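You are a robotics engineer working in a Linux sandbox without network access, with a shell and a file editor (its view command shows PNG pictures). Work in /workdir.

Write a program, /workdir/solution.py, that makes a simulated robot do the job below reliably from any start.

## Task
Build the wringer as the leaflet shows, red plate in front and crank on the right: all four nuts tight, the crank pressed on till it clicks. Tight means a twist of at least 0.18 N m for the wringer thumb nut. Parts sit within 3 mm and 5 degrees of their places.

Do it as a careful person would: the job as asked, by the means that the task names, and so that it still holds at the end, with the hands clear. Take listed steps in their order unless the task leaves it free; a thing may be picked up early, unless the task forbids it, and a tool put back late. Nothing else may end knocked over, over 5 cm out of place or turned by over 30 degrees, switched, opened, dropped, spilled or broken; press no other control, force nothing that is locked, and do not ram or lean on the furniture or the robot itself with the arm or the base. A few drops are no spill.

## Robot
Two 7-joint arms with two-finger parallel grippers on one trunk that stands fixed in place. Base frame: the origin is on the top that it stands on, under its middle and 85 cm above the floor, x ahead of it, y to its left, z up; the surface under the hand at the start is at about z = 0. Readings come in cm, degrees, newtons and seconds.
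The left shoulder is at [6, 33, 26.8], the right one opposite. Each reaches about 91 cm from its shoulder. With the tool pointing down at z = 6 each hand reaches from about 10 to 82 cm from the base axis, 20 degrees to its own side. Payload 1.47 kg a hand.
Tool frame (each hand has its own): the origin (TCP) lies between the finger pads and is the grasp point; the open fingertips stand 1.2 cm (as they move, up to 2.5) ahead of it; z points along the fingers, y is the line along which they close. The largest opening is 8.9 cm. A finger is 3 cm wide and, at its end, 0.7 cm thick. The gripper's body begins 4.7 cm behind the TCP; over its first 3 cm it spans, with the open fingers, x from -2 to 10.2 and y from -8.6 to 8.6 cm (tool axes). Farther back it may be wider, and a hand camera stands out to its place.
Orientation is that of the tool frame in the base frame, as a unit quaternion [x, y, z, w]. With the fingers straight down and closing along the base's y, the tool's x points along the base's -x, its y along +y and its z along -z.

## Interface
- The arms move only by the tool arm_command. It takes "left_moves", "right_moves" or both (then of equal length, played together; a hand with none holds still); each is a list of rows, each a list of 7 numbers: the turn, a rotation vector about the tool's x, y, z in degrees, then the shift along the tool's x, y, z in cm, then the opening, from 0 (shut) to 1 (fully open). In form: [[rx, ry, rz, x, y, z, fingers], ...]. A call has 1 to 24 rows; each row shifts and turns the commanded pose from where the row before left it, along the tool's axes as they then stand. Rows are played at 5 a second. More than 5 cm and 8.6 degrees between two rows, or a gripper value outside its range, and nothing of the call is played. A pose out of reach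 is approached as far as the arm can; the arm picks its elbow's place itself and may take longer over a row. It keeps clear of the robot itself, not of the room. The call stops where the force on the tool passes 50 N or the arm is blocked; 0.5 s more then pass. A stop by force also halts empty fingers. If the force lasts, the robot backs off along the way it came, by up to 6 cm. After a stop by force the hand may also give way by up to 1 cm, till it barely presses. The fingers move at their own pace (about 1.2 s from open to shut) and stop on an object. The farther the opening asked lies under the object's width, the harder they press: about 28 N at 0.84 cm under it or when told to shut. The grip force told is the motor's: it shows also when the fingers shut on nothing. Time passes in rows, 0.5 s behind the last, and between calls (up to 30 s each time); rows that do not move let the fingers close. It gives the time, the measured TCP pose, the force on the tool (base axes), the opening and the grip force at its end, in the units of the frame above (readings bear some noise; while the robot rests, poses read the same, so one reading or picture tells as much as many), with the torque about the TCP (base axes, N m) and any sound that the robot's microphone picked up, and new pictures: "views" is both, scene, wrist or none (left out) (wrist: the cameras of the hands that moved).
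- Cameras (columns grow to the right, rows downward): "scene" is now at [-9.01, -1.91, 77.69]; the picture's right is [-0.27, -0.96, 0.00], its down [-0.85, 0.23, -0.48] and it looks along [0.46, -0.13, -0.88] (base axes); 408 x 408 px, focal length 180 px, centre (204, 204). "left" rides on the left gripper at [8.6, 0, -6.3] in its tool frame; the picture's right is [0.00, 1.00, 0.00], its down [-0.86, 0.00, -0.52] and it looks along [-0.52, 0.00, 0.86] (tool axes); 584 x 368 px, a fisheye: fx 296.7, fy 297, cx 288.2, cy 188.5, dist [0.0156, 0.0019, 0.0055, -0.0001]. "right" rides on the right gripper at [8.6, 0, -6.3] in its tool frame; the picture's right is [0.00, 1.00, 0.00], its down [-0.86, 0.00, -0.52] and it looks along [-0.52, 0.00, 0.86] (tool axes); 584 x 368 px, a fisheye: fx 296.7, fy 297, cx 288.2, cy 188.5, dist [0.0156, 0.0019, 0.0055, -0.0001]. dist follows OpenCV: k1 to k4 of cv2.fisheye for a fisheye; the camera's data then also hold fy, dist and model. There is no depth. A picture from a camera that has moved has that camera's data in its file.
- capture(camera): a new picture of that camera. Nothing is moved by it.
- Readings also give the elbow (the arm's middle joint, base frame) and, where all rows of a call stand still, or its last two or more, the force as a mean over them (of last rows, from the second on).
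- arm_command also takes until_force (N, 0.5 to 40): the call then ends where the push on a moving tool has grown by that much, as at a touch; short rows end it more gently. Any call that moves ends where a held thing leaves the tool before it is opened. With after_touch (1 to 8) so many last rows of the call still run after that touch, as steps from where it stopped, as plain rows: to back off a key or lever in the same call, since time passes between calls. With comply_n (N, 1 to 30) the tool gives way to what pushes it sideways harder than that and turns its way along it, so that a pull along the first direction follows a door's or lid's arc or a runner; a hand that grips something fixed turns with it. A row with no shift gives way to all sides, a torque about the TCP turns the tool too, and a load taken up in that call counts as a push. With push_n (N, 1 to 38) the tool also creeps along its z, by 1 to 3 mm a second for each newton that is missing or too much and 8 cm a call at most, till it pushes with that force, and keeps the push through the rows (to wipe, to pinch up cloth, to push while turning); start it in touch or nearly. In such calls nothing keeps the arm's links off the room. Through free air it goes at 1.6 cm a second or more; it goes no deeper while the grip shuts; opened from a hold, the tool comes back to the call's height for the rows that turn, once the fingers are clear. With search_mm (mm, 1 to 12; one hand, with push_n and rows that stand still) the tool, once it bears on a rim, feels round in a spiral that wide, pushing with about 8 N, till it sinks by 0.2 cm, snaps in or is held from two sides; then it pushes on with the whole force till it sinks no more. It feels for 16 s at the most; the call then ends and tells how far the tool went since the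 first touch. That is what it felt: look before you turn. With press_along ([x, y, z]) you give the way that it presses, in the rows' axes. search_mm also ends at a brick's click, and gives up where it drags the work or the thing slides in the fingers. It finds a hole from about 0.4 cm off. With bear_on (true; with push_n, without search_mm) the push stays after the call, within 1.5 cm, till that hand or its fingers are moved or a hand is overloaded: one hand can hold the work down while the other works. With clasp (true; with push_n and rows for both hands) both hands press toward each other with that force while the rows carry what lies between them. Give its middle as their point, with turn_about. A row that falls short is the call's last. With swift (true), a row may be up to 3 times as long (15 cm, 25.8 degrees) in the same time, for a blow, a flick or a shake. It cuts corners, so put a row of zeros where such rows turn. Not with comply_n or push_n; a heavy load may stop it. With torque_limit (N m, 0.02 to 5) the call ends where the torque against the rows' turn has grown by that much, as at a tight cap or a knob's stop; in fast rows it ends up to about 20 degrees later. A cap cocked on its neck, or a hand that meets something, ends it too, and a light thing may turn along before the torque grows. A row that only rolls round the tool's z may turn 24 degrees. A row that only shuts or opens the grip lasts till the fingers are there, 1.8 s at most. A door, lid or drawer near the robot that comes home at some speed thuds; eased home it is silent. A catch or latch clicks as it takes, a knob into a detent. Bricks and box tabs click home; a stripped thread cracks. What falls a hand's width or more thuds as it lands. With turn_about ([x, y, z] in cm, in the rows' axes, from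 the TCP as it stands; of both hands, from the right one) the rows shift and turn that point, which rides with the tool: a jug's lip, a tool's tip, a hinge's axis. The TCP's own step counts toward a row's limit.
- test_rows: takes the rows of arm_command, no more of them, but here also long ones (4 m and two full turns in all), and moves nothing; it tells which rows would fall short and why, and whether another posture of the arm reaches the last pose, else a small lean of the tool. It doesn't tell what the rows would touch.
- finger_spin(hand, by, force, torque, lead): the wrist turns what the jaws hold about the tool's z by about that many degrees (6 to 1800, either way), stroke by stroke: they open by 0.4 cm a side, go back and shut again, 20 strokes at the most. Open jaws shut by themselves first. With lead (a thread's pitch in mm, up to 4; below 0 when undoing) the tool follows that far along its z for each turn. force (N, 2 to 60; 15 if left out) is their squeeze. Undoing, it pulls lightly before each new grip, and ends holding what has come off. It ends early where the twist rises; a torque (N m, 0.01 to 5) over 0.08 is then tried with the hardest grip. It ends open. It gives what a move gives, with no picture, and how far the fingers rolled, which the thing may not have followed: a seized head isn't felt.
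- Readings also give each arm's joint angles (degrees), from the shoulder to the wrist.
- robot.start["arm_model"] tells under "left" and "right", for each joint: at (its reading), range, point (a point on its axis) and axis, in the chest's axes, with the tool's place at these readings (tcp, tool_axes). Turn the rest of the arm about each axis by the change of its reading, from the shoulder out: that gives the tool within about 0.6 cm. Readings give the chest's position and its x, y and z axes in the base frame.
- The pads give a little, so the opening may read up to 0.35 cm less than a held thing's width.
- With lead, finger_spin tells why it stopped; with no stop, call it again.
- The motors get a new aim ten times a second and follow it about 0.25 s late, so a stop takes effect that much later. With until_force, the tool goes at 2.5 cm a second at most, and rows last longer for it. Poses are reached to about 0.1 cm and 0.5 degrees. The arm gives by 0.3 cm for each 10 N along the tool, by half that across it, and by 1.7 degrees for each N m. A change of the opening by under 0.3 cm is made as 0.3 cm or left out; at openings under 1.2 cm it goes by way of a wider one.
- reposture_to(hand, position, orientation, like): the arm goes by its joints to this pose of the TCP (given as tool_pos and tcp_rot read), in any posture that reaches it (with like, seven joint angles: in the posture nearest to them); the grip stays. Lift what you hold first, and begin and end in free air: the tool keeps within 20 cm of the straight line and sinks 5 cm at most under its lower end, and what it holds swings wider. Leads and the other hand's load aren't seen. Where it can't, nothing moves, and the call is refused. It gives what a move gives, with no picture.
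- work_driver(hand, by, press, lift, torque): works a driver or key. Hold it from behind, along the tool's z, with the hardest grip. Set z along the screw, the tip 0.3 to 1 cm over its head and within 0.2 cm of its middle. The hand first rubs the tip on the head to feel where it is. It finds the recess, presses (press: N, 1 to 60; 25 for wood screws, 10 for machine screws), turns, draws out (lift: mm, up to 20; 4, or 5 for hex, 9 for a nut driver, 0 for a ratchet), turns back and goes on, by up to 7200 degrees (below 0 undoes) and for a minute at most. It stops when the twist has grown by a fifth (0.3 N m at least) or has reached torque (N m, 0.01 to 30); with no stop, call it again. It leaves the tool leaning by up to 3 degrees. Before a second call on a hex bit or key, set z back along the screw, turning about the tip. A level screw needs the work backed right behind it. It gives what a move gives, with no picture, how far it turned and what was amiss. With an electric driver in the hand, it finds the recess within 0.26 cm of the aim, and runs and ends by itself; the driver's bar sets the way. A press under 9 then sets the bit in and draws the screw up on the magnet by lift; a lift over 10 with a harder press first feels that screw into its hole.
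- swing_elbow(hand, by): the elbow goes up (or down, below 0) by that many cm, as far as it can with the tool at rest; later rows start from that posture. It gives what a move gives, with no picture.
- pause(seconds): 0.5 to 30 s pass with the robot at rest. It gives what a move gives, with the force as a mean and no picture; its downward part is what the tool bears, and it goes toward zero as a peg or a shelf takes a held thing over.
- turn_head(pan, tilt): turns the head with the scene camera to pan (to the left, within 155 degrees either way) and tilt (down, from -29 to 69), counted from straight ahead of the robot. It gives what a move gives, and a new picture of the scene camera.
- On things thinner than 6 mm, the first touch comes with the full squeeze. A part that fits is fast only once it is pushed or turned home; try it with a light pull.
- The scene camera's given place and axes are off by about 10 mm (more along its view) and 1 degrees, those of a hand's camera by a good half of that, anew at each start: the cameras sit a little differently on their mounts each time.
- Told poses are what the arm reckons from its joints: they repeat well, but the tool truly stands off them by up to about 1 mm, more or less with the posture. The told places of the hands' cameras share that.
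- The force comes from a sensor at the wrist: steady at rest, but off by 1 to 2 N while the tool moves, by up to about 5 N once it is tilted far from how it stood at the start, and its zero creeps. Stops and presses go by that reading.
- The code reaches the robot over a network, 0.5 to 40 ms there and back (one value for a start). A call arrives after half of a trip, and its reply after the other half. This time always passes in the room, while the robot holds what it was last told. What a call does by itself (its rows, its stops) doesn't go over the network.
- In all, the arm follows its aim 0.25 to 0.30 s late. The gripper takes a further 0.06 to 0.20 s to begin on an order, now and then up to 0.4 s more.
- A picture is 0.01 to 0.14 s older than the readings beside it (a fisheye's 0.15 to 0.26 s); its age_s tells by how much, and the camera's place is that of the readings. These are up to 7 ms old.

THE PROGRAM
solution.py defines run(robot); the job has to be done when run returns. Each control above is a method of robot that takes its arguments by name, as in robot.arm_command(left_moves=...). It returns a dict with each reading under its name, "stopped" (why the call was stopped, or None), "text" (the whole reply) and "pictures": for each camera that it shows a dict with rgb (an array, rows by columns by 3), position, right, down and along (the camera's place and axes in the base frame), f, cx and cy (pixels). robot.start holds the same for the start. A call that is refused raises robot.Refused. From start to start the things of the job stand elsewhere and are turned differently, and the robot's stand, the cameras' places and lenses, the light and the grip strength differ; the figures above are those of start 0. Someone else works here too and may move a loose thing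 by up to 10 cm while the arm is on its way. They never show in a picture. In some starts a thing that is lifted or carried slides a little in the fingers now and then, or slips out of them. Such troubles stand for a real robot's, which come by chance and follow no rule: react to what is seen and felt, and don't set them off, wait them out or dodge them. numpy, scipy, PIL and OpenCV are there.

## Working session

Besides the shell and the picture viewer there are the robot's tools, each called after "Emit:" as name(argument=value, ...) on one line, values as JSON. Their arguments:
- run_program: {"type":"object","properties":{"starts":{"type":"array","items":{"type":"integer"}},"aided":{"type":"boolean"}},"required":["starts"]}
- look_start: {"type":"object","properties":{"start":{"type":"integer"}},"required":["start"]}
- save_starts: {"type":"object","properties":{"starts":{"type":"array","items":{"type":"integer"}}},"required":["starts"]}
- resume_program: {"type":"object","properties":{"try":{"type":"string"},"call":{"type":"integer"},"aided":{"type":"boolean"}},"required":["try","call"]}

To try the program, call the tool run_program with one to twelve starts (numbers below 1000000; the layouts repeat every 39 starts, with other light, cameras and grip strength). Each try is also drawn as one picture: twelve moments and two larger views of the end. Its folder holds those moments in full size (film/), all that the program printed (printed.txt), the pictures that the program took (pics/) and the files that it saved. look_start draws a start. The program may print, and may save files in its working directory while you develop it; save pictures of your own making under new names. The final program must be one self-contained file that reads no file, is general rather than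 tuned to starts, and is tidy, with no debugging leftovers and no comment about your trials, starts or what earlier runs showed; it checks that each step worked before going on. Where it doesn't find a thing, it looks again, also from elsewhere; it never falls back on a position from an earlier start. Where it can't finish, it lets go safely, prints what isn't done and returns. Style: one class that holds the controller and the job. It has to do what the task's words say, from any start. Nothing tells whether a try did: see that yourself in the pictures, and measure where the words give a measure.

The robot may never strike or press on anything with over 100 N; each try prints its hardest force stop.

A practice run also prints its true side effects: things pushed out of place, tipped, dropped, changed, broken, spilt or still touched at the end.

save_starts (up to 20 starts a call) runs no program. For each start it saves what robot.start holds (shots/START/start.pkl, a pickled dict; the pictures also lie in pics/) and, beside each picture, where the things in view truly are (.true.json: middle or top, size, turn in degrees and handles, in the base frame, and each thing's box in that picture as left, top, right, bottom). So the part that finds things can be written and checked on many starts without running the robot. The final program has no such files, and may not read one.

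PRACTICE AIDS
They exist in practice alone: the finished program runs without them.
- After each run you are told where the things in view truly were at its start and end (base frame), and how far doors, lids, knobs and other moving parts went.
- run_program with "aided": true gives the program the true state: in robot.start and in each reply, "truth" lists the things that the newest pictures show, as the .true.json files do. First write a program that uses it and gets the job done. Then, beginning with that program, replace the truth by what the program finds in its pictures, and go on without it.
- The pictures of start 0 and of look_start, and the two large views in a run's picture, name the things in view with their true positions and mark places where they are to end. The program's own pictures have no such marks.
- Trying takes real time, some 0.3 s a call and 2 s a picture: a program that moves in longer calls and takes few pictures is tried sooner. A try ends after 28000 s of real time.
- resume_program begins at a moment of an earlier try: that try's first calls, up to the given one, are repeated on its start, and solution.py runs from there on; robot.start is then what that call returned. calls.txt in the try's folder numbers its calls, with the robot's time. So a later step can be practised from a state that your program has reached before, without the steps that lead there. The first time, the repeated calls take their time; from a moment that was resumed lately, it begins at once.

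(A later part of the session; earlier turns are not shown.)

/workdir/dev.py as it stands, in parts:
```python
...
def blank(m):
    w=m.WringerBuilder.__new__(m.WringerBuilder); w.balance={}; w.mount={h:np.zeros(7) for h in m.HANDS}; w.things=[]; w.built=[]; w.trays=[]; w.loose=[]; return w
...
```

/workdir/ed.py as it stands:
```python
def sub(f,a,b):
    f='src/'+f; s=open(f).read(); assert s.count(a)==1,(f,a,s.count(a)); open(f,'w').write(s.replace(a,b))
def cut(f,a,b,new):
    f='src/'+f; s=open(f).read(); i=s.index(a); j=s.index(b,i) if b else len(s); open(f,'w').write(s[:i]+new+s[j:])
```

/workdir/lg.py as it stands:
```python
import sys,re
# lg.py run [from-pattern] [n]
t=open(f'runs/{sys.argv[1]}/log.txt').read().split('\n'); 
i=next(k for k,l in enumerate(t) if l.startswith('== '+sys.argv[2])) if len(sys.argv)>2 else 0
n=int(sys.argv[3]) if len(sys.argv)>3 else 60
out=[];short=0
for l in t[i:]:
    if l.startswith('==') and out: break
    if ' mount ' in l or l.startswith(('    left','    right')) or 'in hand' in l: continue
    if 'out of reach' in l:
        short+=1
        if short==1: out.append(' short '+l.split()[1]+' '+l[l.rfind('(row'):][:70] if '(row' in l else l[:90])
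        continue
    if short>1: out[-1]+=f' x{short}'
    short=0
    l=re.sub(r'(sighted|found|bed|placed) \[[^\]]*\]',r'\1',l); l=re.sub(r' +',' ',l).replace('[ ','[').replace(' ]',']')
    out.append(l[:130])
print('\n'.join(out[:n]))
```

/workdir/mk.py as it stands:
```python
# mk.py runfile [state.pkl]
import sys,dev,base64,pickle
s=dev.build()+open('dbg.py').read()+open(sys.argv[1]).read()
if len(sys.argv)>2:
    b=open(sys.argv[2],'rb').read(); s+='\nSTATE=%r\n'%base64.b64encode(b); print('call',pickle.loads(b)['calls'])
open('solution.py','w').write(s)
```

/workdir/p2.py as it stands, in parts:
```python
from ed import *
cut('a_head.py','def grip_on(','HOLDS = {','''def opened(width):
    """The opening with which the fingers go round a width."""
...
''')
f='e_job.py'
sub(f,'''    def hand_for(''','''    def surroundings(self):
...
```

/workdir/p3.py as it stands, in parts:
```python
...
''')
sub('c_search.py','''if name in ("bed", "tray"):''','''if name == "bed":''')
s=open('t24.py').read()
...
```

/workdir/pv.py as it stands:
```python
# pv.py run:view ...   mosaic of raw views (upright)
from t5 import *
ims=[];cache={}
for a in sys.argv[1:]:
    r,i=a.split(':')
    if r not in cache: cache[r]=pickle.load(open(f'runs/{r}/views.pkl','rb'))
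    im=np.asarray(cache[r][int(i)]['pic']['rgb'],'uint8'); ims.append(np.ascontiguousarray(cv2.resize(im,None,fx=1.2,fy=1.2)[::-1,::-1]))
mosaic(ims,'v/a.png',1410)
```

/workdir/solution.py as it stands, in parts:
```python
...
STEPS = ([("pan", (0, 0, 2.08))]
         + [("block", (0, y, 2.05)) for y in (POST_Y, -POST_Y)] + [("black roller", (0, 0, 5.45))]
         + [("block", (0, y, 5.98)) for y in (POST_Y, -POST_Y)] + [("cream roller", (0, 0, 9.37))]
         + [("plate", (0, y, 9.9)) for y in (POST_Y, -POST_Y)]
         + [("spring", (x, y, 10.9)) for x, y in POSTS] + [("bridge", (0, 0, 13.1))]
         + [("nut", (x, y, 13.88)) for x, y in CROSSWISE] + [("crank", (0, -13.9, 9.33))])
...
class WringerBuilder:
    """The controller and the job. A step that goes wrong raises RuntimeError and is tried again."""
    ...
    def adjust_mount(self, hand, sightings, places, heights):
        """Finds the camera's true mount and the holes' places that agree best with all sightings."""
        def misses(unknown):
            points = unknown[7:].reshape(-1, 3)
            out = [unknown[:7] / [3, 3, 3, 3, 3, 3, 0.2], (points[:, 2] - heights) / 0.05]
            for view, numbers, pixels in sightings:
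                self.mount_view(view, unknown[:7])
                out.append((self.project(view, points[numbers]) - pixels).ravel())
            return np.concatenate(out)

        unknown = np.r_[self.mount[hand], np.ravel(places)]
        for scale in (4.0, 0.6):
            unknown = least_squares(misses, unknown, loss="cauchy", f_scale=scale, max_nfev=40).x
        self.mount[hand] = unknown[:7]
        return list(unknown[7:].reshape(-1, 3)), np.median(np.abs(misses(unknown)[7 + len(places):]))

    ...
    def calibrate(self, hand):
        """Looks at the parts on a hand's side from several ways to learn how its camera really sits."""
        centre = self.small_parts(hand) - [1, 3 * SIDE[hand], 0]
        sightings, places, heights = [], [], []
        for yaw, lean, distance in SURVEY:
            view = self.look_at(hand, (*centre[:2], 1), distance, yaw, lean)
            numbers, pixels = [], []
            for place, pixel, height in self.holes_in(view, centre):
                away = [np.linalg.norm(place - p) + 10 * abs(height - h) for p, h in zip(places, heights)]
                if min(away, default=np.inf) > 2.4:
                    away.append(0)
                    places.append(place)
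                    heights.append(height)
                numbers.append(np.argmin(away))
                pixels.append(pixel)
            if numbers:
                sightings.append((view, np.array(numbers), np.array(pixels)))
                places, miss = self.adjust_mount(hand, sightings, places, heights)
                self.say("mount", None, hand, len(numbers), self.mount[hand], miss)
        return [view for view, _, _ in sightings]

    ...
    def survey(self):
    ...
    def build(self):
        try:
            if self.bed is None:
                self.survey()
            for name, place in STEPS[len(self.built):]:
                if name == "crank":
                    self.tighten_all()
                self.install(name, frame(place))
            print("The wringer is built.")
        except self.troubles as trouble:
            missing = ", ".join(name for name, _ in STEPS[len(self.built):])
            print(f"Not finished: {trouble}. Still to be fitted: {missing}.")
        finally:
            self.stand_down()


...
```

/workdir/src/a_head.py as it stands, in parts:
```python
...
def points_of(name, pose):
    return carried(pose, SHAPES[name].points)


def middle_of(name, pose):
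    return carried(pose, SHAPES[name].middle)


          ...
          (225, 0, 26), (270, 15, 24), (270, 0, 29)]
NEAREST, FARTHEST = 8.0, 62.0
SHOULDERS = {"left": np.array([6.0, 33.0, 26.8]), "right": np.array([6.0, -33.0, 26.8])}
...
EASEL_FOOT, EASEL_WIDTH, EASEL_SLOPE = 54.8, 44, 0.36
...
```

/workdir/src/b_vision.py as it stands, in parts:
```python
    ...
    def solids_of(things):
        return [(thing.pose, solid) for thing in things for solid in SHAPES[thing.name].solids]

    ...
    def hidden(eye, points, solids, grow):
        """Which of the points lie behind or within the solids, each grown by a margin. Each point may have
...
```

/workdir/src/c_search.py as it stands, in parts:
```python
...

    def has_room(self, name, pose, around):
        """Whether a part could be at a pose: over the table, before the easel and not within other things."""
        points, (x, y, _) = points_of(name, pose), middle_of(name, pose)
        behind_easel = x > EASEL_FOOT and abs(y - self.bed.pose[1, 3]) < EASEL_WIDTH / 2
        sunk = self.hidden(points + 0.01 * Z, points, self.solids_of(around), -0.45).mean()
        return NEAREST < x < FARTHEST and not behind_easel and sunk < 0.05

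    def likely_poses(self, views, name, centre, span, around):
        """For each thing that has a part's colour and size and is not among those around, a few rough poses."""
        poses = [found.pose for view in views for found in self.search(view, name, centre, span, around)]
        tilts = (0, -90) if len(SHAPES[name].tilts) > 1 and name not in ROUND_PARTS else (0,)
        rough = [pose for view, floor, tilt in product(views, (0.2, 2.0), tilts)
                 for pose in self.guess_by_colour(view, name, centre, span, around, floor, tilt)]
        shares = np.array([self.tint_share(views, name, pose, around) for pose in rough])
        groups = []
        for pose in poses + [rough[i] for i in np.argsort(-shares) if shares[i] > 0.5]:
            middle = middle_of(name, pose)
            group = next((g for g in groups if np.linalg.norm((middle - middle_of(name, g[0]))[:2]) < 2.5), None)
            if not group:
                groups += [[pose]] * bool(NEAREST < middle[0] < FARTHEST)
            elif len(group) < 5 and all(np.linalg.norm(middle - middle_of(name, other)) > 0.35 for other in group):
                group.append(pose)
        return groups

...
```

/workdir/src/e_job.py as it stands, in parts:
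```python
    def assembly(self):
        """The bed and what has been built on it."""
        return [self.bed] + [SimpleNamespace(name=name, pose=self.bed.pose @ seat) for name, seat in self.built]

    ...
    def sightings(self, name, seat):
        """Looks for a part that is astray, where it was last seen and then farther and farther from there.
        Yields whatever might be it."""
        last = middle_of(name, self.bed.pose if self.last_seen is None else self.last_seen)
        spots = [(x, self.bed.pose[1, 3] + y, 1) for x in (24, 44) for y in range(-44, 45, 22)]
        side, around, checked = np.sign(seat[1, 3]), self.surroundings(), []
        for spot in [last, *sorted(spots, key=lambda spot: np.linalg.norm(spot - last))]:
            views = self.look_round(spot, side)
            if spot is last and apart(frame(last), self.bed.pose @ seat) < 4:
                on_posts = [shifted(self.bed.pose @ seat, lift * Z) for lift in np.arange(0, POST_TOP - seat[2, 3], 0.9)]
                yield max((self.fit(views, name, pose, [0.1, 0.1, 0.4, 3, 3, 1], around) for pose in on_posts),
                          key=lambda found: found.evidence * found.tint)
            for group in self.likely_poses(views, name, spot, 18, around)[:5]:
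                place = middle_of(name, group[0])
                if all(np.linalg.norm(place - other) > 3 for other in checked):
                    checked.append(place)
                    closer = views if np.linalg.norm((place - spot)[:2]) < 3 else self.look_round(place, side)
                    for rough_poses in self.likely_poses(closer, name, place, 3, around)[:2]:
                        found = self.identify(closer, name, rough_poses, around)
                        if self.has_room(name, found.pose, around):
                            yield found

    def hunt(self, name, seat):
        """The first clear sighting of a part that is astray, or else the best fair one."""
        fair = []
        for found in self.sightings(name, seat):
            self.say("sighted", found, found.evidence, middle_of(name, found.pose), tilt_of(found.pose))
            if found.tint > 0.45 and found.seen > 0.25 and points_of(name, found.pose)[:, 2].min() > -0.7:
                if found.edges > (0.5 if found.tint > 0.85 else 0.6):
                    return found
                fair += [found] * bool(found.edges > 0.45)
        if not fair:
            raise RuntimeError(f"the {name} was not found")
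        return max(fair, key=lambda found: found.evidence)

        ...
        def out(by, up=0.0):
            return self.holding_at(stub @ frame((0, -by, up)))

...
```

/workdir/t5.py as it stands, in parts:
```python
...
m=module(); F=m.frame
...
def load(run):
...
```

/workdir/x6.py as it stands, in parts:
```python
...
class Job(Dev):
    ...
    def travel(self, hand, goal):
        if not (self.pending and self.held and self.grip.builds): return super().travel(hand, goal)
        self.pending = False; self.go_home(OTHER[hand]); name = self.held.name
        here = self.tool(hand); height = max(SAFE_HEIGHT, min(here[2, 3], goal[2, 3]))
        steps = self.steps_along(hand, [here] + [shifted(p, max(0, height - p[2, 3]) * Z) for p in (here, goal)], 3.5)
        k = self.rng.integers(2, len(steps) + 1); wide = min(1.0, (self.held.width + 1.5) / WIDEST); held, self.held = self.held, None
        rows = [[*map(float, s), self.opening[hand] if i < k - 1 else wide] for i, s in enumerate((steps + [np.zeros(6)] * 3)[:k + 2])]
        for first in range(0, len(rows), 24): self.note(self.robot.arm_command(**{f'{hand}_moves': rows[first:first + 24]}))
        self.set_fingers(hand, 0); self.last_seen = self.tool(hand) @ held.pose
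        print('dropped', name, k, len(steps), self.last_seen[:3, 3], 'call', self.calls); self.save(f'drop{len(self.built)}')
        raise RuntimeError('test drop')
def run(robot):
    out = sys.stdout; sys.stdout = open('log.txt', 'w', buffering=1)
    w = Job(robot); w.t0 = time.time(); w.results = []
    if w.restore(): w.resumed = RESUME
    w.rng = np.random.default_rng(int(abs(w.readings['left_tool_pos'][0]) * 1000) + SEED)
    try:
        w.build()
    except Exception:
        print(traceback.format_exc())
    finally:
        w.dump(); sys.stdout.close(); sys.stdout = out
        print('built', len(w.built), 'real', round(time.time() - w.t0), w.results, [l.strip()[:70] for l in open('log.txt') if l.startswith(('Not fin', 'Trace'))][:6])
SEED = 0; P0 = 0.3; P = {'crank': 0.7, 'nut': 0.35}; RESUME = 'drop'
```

```bash
cd /workdir; for s in 52 54 56 57 60; do echo "--- $s"; grep -E -A4 -B2 "pressing" runs/022_start$s/log.txt | grep -E "grip |pressing|dragged|sighted" | sed -E 's/sighted \[[^]]*\]/sighted/; s/ +/ /g' | cut -c1-130; done; python lg.py 022_start54 "plate" 60 | grep -v "found e"
```

```text
--- 52
 [94|v27] grip right False 0 0 [ 22.58 -10.7 3.74] 241.57 172.0 1.0 [-5.28 2.86 0.01]
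 [102|v28] pressing [-0.01 -0.02 -0.72] [-1.6 -2. 6.7]
 [103|v28] dragged [-5.14 2.87 0.01] [ 1.9 -1.4 5.8]
 [116|v31] sighted e0.85 h0.00 t0.99 s1.00 375.55 [17.93 -6.99 1.04] 0.0
 [116|v31] grip right True 5.6 0 [18.16 -6.02 2.65] 256.3 180.0 1.0 
--- 54
 [374|v67] sighted e0.97 h1.00 t0.91 s1.00 205.74 [ 49.19 -11.03 0.52] 8.02
 [374|v67] grip left False 0 0 [ 48.66 -10.02 3.8 ] 118.07 172.0 1.0 [-1.41 2.65 0.01]
 [381|v67] pressing [-0.07 0.05 -1.25] [0.2 0.1 2.8]
 [382|v67] dragged [-1.39 2.56 0.01] [ 0.3 -2.3 3.5]
 [402|v73] sighted e0.96 h1.00 t0.94 s1.00 196.56 [48.14 -1.57 0.47] 9.4
 [402|v73] grip left False 7.55 1.39 [48.09 -2.49 2. ] 86.72 172.0 0.1 
--- 56
 [1135|v284] sighted e0.32 h0.00 t0.51 s0.95 -25.39 [ 39. -12.81 2.12] 0.0
 [1235|v314] grip right False 0 0 [ 38.54 -17.97 4.93] 177.49 152.0 0.6 [ 3. -0.13 0. ]
 [1242|v314] pressing [0.04 0.01 0.35] [-2.1 -0.2 6. ]
 [1243|v314] dragged [ 3.05 -0.16 -0.24] [-0.2 0.2 -0.1]
 [1253|v317] sighted e0.79 h0.00 t0.98 s0.94 370.9 [ 38.98 -18.11 0.99] 0.0
 [1253|v317] grip right False 0 0 [ 38.37 -19.08 3.69] 237.49 172.0 0.6 [ 3. -0.13 0. ]
 [1261|v318] pressing [ 0. 0.01 -0.64] [-2. -1.1 5.7]
 [1262|v318] dragged [ 2.98 -0.11 -0.01] [-2.4 1. 6. ]
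 [1273|v321] sighted e0.89 h0.00 t1.00 s0.93 495.41 [ 41.47 -18.2 1.07] 0.0
 [1273|v321] grip right True 5.6 0 [ 41.63 -19.19 2.68] 99.26 180.0 0.3 
--- 57
 [265|v51] grip right False 0 0 [ 40.27 -13.24 4.05] 259.57 152.0 1.0 [ 5.9 -1.09 0.01]
 [273|v52] pressing [ 0.07 0.17 -0.82] [-1.5 -1.2 5.5]
 [274|v52] dragged [ 5.78 -1.01 0.01] [-1.6 0.8 5. ]
 [285|v55] sighted e0.88 h0.00 t0.98 s1.00 513.29 [ 45.93 -13.84 1.11] 0.0
 [285|v55] grip right True 5.6 0 [ 45.71 -12.86 2.72] 282.45 180.0 1.0 
--- 60
 [227|v48] grip right False 0 0 [ 41.08 -14.69 3.97] 240.18 152.0 1.0 [6. 0.02 0.01]
 [234|v49] pressing [ 0.15 0.02 -0.77] [-1.5 -1.1 5.3]
 [235|v49] dragged [5.86 0.06 0. ] [-1.5 0.8 3.3]
 [246|v52] sighted e0.80 h0.00 t0.98 s1.00 513.66 [ 46.64 -14.45 1.05] 0.0
 [246|v52] grip right True 5.6 0 [ 46.52 -13.46 2.66] 276.96 180.0 1.0 
== plate 1 call 162 real 626
 [162|v39] grip left True 7.6 0 [37.57 25.79 2.34] 180.62 179.98 0.3 
 [170|v40] gripped left 7.6 [-0.02 0.01 -0.05] [-0.1 -0.9 -0.1]
dropped plate back [38.6 -2.52 6.52] call 177
 [186|v44] sighted e0.98 h1.00 t0.92 s0.96 203.79 [38.3 -2.95 0.48] 2.51
 [186|v44] grip left False 7.55 -5.52 [39.22 -3.03 2.] 175.24 172.0 0.3 
 [194|v44] gripped left 7.6 [0.09 0.02 0.09] [-0.1 -1. 1.7]
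 [197|v44] above [54.7 32.9 -3.9 62.5 -1.7 88.9 -40.6] 1.0 [44.44 -14.2 2.2]
 [205|v44] set down -5.52 [-0.05 0.11 1.3] [0.2 -1.3 0.1] [54.4 42.7 -3.1 87.4 -2. 54. -38.6]
 [217|v47] sighted e0.91 h1.00 t0.92 s1.00 178.92 [44.37 -13.11 1.88] 0.0
 [217|v47] grip left False 7.55 -8.0 [44.35 -14.02 3.38] 88.45 172.0 1.0 
 [228|v47] gripped left 7.6 [0.07 -0.07 0.01] [0. -1.1 0.2]
 [231|v47] above [52.7 35.3 0.4 58.4 -5.4 92.4 -38.9] 1.0 [44.44 -14.23 2.05]
 [239|v47] set down -8.0 [-0.01 -0.05 1.35] [-0.3 -1.3 0.3] [53.2 44.6 -0.8 83.9 -5.5 57.6 -36.2]
 [251|v50] sighted e0.94 h1.00 t0.92 s1.00 183.36 [44.47 -13.26 1.96] 0.0
 [251|v50] grip left False 7.55 -8.0 [44.44 -14.18 3.46] 88.29 172.0 1.0 
 [262|v50] gripped left 7.6 [0.02 -0.02 0.1] [0. -1.2 0.2]
 [265|v50] above [54. 35.1 -1.9 58.6 -4. 92.1 -39.5] 1.0 [44.44 -14.19 2.16]
 [273|v50] set down -8.0 [-0.04 0.13 1.33] [0. -0.9 -1.] [52.6 44.2 -0.1 84.5 -6.1 57.5 -36.]
 [285|v53] sighted e0.93 h1.00 t0.92 s1.00 189.12 [44.46 -13.17 1.87] 0.0
 [285|v53] grip left False 7.55 -8.0 [44.44 -14.09 3.37] 88.34 172.0 1.0 
 [296|v53] gripped left 7.6 [-0.03 0.03 -0.06] [-0.4 -0.9 0.4]
 [299|v53] above [53.8 34.9 -1.6 59. -4.3 92.1 -39.4] 1.0 [44.44 -14.14 2.]
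 [307|v53] set down -8.0 [-0. 0.01 1.29] [-0.5 -0.1 1.6] [53.6 44.5 -1.5 84.4 -4.8 57.1 -36.6]
 [319|v56] sighted e0.94 h1.00 t0.92 s1.00 192.63 [44.48 -13.24 1.88] 0.0
 [319|v56] grip left False 7.55 -8.0 [44.45 -14.15 3.38] 88.19 172.0 1.0 
 [326|v56] gripped left 7.6 [0. 0.03 -0.02] [0.1 -0.8 0.]
 [stop] 328 stopped in row 4 (left hand): the held thing left the tool
Trying again: the plate slipped out of the fingers
 [349|v63] sighted e0.97 h1.00 t0.91 s1.00 190.01 [49.21 -10.87 0.51] 8.46
 [349|v63] grip left False 2.13 -8 [48.19 -10.71 2.81] 350.8 172.0 1.0 
 [362|v63] gripped left 2.01 [0.07 0.02 0.1] [0.3 -0.8 -0.1]
 [stop] 363 stopped in row 4 (left hand): the held thing left the tool
Trying again: the plate slipped out of the fingers
 [374|v67] sighted e0.97 h1.00 t0.91 s1.00 205.74 [49.19 -11.03 0.52] 8.02
 [374|v67] grip left False 0 0 [48.66 -10.02 3.8] 118.07 172.0 1.0 [-1.41 2.65 0.01]
 [381|v67] pressing [-0.07 0.05 -1.25] [0.2 0.1 2.8]
 [382|v67] dragged [-1.39 2.56 0.01] [0.3 -2.3 3.5]
 [402|v73] sighted e0.96 h1.00 t0.94 s1.00 196.56 [48.14 -1.57 0.47] 9.4
 [402|v73] grip left False 7.55 1.39 [48.09 -2.49 2.] 86.72 172.0 0.1 
 [414|v73] gripped left 7.6 [-0.06 0.04 0.07] [0.2 -1. -0.3]
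RESULT plate 1 gave up 9 754s
 [417|v73] above [52.5 34. 0.5 61.7 0.4 83. -39.3] 1.0 [44.32 -17.86 2.29]
 [424|v73] set down 1.39 [0.06 -0.13 0.02] [-0.1 -1.1 -0.1] [51.1 45.9 2.1 85. -1. 47.7 -38.8]
```

```bash
cd /workdir; grep -n -E "^==|RESULT|dropped" runs/022_start56/log.txt; python lg.py 022_start56 "plate" 14;  python lg.py 022_start56 "block" 16; python lg.py 022_start56 "pan" 14
```

```text
20:== plate 1 call 72 real 363
25:dropped plate front [ 23.43 -16.39   3.72] call 93
47:RESULT plate 1 ok 3 393s
48:== block 1 call 208 real 790
54:dropped block front [23.84 -8.56 15.05] call 222
71:RESULT block 1 ok 3 301s
74:== pan -1 call 328 real 1114
79:dropped pan back [ 39.85 -17.7    3.86] call 346
114:RESULT pan -1 ok 5 2660s
== plate 1 call 72 real 363
 [72|v22] grip left True 7.6 0 [37.69 20.75 2.35] 180.54 179.97 0.3 
 [78|v23] found e0.82 h1.00 t1.00 s1.00 [0.01 -0.07 0.01]
 [86|v23] gripped left 7.65 [0.02 -0.02 -0.06] [1. 0.5 -0.6]
dropped plate front [23.43 -16.39 3.72] call 93
 [114|v30] sighted e0.46 h0.78 t1.00 s1.00 -6.3 [10.4 -30.73 0.77] 13.8
 [114|v30] sighted e0.45 h0.53 t0.93 s1.00 -34.13 [11.12 -34.96 0.18] 77.05
 [124|v33] sighted e0.48 h0.37 t0.90 s1.00 -17.46 [9.97 -36.76 -0.08] 64.07
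 [124|v33] sighted e0.42 h0.50 t1.00 s1.00 -14.41 [10.6 -30.41 0.48] 54.04
 [124|v33] sighted e0.93 h0.97 t0.92 s1.00 194.37 [23.24 -16.58 1.91] 21.73
 [124|v33] grip left False 2.05 -28 [23.2 -16.58 3.54] 177.72 152.0 1.0 
 [137|v33] gripped left 2.0 [-0. 0.01 -0.03] [0.2 0.3 0.1]
 [139|v33] refused left [41.25 -14.94 28.]
 [140|v33] above [39. 58.1 29.5 23.2 -3.2 117.8 55.5] 1.0 [41.25 -14.94 3.49]
== block 1 call 208 real 790
 [208|v42] grip left True 7.6 0 [43.52 20.83 4.6] 180.66 179.94 1.0 
 [212|v43] found e0.92 h1.00 t0.97 s1.00 [0. -0.14 0.01]
 [216|v43] gripped left 7.6 [-0.06 0.01 -0.03] [0.4 0.8 -0.1]
 [text] 221 heard: thud
dropped block front [23.84 -8.56 15.05] call 222
 [242|v50] sighted e0.79 h0.47 t1.00 s1.00 180.92 [18.24 -7.8 1.04] 91.49
 [242|v50] grip left False 3.97 -8 [17.42 -8.26 2.69] 29.36 172.0 1.0 
 [254|v50] gripped left 3.87 [-0.03 -0. -0.05] [0.6 0.3 0.9]
 [258|v50] above [46.6 35.1 5. 59. 3. 91.3 48.3] 1.0 [43.76 -15.05 2.66]
 [263|v50] set down -8 [0.06 -0.02 -0.02] [0.8 0.1 -2.4] [46.2 45.5 5. 84.2 2.6 55.9 45.8]
 [275|v53] sighted e0.78 h0.59 t1.00 s1.00 176.06 [42.86 -15.03 0.99] 89.59
 [275|v53] grip left False 7.56 70 [42.83 -15.88 2.] 88.25 172.0 0.6 
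 [282|v53] gripped left 7.6 [0.02 0.01 -0.05] [0.5 0.3 0.8]
 [285|v53] above [26. 18.6 22.8 107.5 93.4 38. -120.9] 1.0 [43.95 -22.29 3.16]
 [289|v53] set down 70 [0.04 -0.05 -0.02] [0.4 0.6 -2.] [27.7 48.9 20. 101.3 110.2 41.6 -155.7]
== pan -1 call 328 real 1114
 [328|v58] grip right True 5.6 0 [44.02 -52.73 3.11] 180.39 179.97 0.3 
 [331|v59] found e0.90 h0.00 t1.00 s1.00 [-0.03 0.05 -0.02]
 [339|v59] gripped right 5.6 [0.02 -0.05 0.01] [0.6 0.4 1.3]
dropped pan back [39.85 -17.7 3.86] call 346
 [376|v69] sighted e0.45 h0.00 t0.58 s0.93 59.2 [39.35 -17.99 0.55] 5.37
 [498|v105] sighted e0.20 h0.00 t0.54 s0.96 -268.4 [39.87 18.37 3.08] 6.61
 [541|v117] sighted e0.48 h0.00 t0.51 s0.95 66.77 [38.83 -18.15 2.15] 0.0
 [611|v138] grip right False 0 0 [38.78 -19.29 4.84] 267.49 172.0 1.0 [3. -0.13 0.]
Trying again: the right hand met something on its way
 [650|v148] sighted e0.50 h0.00 t0.69 s0.95 75.24 [38.8 -17.95 2.1] 4.17
 [787|v187] sighted e0.22 h0.00 t0.52 s0.99 -266.86 [40.32 18.93 2.49] 7.08
 [829|v199] sighted e0.55 h0.00 t0.59 s0.89 142.67 [38.47 -18. 2.99] 22.68
 [829|v199] sighted e0.34 h0.00 t0.57 s0.95 2.81 [38.99 -13.43 2.08] 0.0
```

```bash
cd /workdir; python pv.py 022_start56:67 022_start56:68 022_start56:69 022_start56:316
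```

```text
(no output)
```

View /workdir/v/a.png

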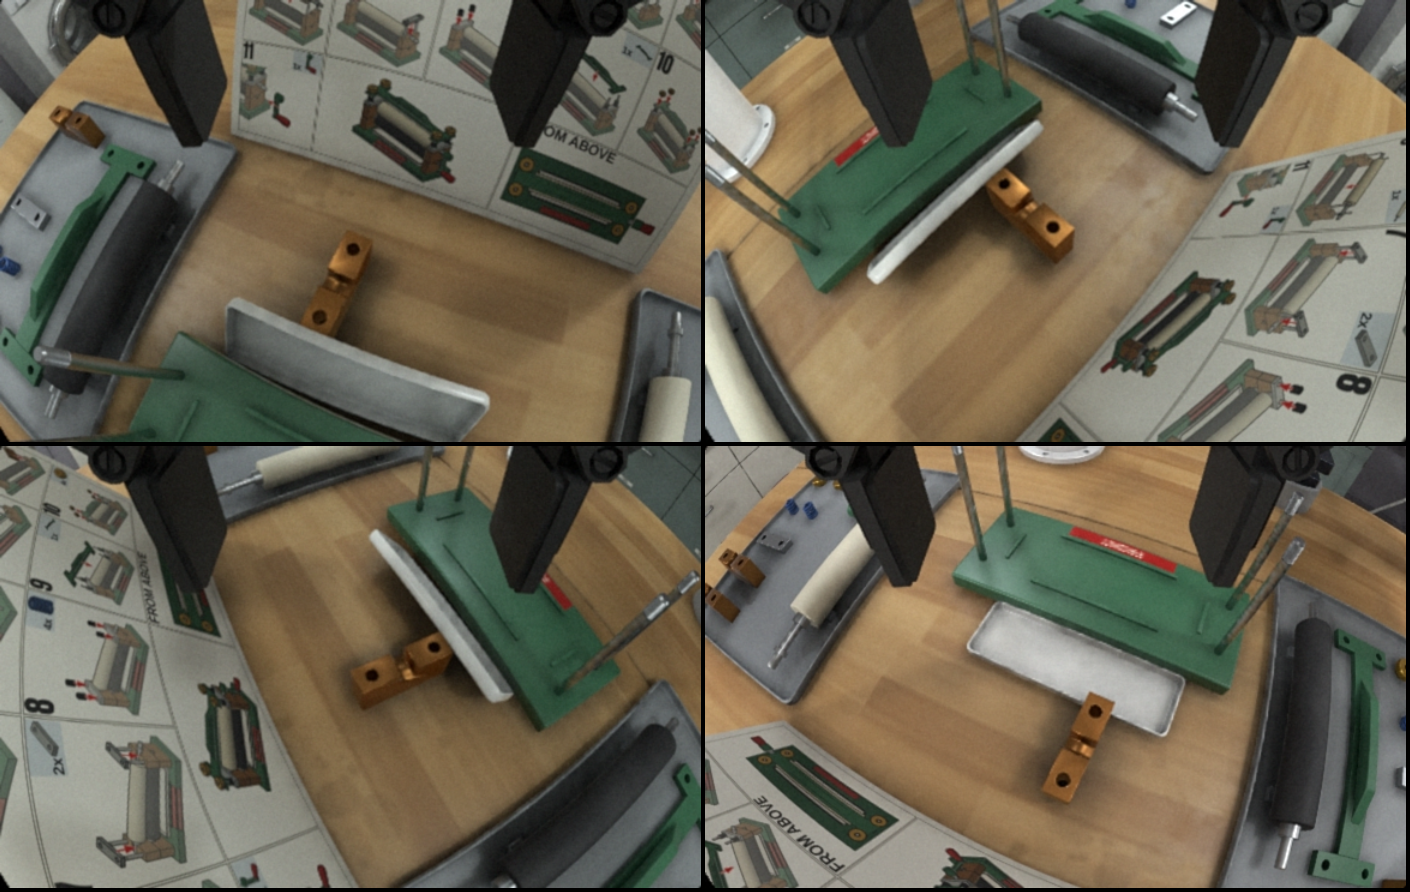

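```bash
cd /workdir; cat > p4.py <<'E'
from ed import *
cut('c_search.py','    def has_room(','    def likely_poses(','''    def on_table(self, point):
        """Whether a point is over the free table, and not at the easel or at the foot of an arm."""
        at_easel = point[0] > EASEL_FOOT and abs(point[1] - self.bed.pose[1, 3]) < EASEL_WIDTH / 2
        at_foot = any(np.linalg.norm((point - shoulder)[:2]) < ARM_FOOT for shoulder in SHOULDERS.values())
        return bool(NEAREST < point[0] < FARTHEST and not at_easel and not at_foot)

    def has_room(self, found, around):
        """Whether a part could be where it was found: over the table and not within other things."""
        points = points_of(found.name, found.pose)
        sunk = self.hidden(points + 0.01 * Z, points, self.solids_of(around), -0.45).mean()
        return self.on_table(middle_of(found.name, found.pose)) and sunk < 0.05

''')
sub('c_search.py','bool(NEAREST < middle[0] < FARTHEST)','self.on_table(middle)')
sub('e_job.py','self.has_room(name, found.pose, around)','self.has_room(found, around)')
sub('e_job.py','bool(found.edges > 0.45)','bool(found.edges > 0.45 and found.evidence > 0)')
sub('a_head.py','NEAREST, FARTHEST = 8.0, 62.0','NEAREST, FARTHEST, ARM_FOOT = 8.0, 62.0, 7.0')
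s=open('x6.py').read()
s=s.replace("k = self.rng.integers(2, len(steps) + 1);","k = self.rng.integers(2 if self.rng.random() < 0.4 else max(2, int(0.6 * len(steps))), len(steps) + 1);").replace("SEED = 0;","SEED = 1;")
open('x6.py','w').write(s)
E
python p4.py; cat > t26.py <<'E'
# overlap share of logged sightings
from t5 import *
from types import SimpleNamespace as NS
import re
for run in sorted(glob.glob('runs/021_*')):
    L=pickle.load(open(run+'/views.pkl','rb')); sts=sorted((pickle.load(open(f,'rb')) for f in glob.glob(run+'/state_[0-9]*.pkl')),key=lambda s:s['calls'])
    w=blank(m); w.trays=pickle.load(open(run+'/trays.pkl','rb')); log=open(run+'/log.txt').read(); out=[]
    good={int(x[1]) for x in re.finditer(r'\|v(\d+)\] grip .*\n(?:.*found.*\n)?.*gripped.*\n(?!Trying|.*\[stop)',log)}
    for i,l in enumerate(L):
        fits=[f for f in l.get('fits',[]) if f[0]=='sighted']
        if fits and f'|v{i}] grip ' in log:
            st=[s for s in sts if s['calls']<=l['call']][-1]; w.bed=NS(name='bed',pose=l['bed']); w.built=st['built']
            _,name,pose,_=fits[-1]; pts=m.points_of(name,pose); sunk=w.hidden(pts+0.01*m.Z,pts,w.solids_of(w.assembly()+w.trays),-0.45).mean()
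            if sunk>0.01: out.append(f'{name[:3]}{i}:{sunk:.2f}'+'+'*(i in good))
    print(run[5:],out); del L
E
python t26.py
```

```text
021_start52 []
021_start53 []
021_start54 []
021_start55 ['cra264:0.47']
021_start56 []
021_start57 []
021_start58 []
021_start59 []
021_start60 ['cra271:0.20', 'cra275:0.21', 'cra279:0.21', 'cra283:0.20', 'cra287:0.20', 'cra291:0.21', 'cra295:0.21', 'cra299:0.21', 'cra303:0.20']
021_start61 []
021_start62 []
021_start63 []
```

```bash
cd /workdir; cat > t27.py <<'E'
from t5 import *
from types import SimpleNamespace as NS
for run in ('021_start55','021_start60'):
    w,vs,L=load(run); st=pickle.load(open(f'runs/{run}/state_18.pkl','rb')); w.built=st['built']; w.trays=pickle.load(open(f'runs/{run}/trays.pkl','rb')); n=0
    for i,l in enumerate(L):
        for what,name,pose,_ in l.get('fits',[]):
            if what=='sighted' and name=='crank' and n<13:
                n+=1; w.bed=NS(name='bed',pose=l['bed']); pts=m.points_of(name,pose); S=w.solids_of(w.assembly()+w.trays)
                print(run[-2:],i,pose[:3,3].round(1),[round(float(w.hidden(pts+0.01*m.Z,pts,S,-d).mean()),2) for d in (0.45,0.3,0.2)])
E
python t27.py
```

```text
55 197 [ 25.8 -60.5   1.5] [0.0, 0.0, 0.0]
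55 201 [45.5 -8.4  1.1] [0.0, 0.0, 0.0]
55 205 [46.1 -8.7  1. ] [0.0, 0.0, 0.0]
55 218 [36.4 -0.2  1.8] [0.37, 0.52, 0.59]
55 221 [36.6  0.1  3.3] [0.08, 0.11, 0.15]
55 239 [32.6 -6.5  2.9] [0.04, 0.09, 0.12]
55 264 [36.1 -0.3  1.5] [0.47, 0.51, 0.58]
55 268 [35.8  0.1  3.3] [0.07, 0.13, 0.17]
55 271 [32.8 -8.1  2.5] [0.03, 0.09, 0.15]
55 320 [36.9  0.2  4. ] [0.1, 0.14, 0.17]
55 323 [33.4 -7.3  2.6] [0.02, 0.14, 0.2]
55 332 [36.9  2.5  2.2] [0.0, 0.0, 0.0]
55 372 [35.8  0.2  3.4] [0.09, 0.16, 0.23]
60 222 [ 32.4 -27.    9. ] [0.0, 0.01, 0.01]
60 225 [ 34.1 -26.6   3.3] [0.0, 0.0, 0.0]
60 240 [ 26.8 -21.3   1.7] [0.09, 0.23, 0.26]
60 243 [33.  -8.2  3.2] [0.07, 0.11, 0.13]
60 261 [35.6  0.7  4.2] [0.12, 0.15, 0.19]
60 271 [36.8  1.3  1.6] [0.2, 0.3, 0.36]
60 275 [36.8  1.2  1.4] [0.21, 0.3, 0.36]
60 279 [36.5  1.2  1.1] [0.21, 0.31, 0.37]
60 283 [36.8  1.2  1.5] [0.2, 0.31, 0.37]
60 287 [36.5  1.3  1.5] [0.2, 0.28, 0.32]
60 291 [36.5  1.3  1.5] [0.21, 0.29, 0.32]
60 295 [36.6  1.3  1.5] [0.21, 0.29, 0.33]
60 299 [36.5  1.3  1.6] [0.21, 0.29, 0.34]
```

```bash
cd /workdir; cat > p5.py <<'E'
from ed import *
sub('c_search.py','''        points = points_of(found.name, found.pose)
        sunk = self.hidden(points + 0.01 * Z, points, self.solids_of(around), -0.45).mean()
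        return self.on_table(middle_of(found.name, found.pose)) and sunk < 0.05
''','''        points, solids = points_of(found.name, found.pose), self.solids_of(t for t in around if t.name != "pan")
        sunk = self.hidden(points + 0.01 * Z, points, solids, -0.3).mean()
        return self.on_table(middle_of(found.name, found.pose)) and sunk < 0.08
''')
E
python p5.py; cat > final.py <<'E'
# writes the tidy self-contained program
import re,sys,dev
s=dev.build()
s=re.sub(r'^ *self\.(say\(.*|trouble\(\))\n','',s,flags=re.M)
def rep(a,b):
    global s
    assert s.count(a)==1,a
    s=s.replace(a,b)
rep('places, miss = self.adjust_mount','places = self.adjust_mount')
rep('return list(unknown[7:].reshape(-1, 3)), np.median(np.abs(misses(unknown)[7 + len(places):]))','return list(unknown[7:].reshape(-1, 3))')
rep('''            if self.bed is None:
                self.survey()
            for name, place in STEPS[len(self.built):]:''','''            self.survey()
            for name, place in STEPS:''')
s=s.rstrip()+'\n\n\ndef run(robot):\n    WringerBuilder(robot).build()\n'
compile(s,'solution.py','exec'); open(sys.argv[1] if len(sys.argv)>1 else 'solution.py','w').write(s)
print(len(s.split('\n')),'lines; longer than 120:',[i+1 for i,l in enumerate(s.split('\n')) if len(l)>120])
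E
python final.py /tmp/fin.py; python -m pyflakes /tmp/fin.py 2>&1 | head; python mk.py x6.py
```

```text
1410 lines; longer than 120: [400, 434, 908, 919, 1152, 1292, 1300]
python3.13: No module named pyflakes
```

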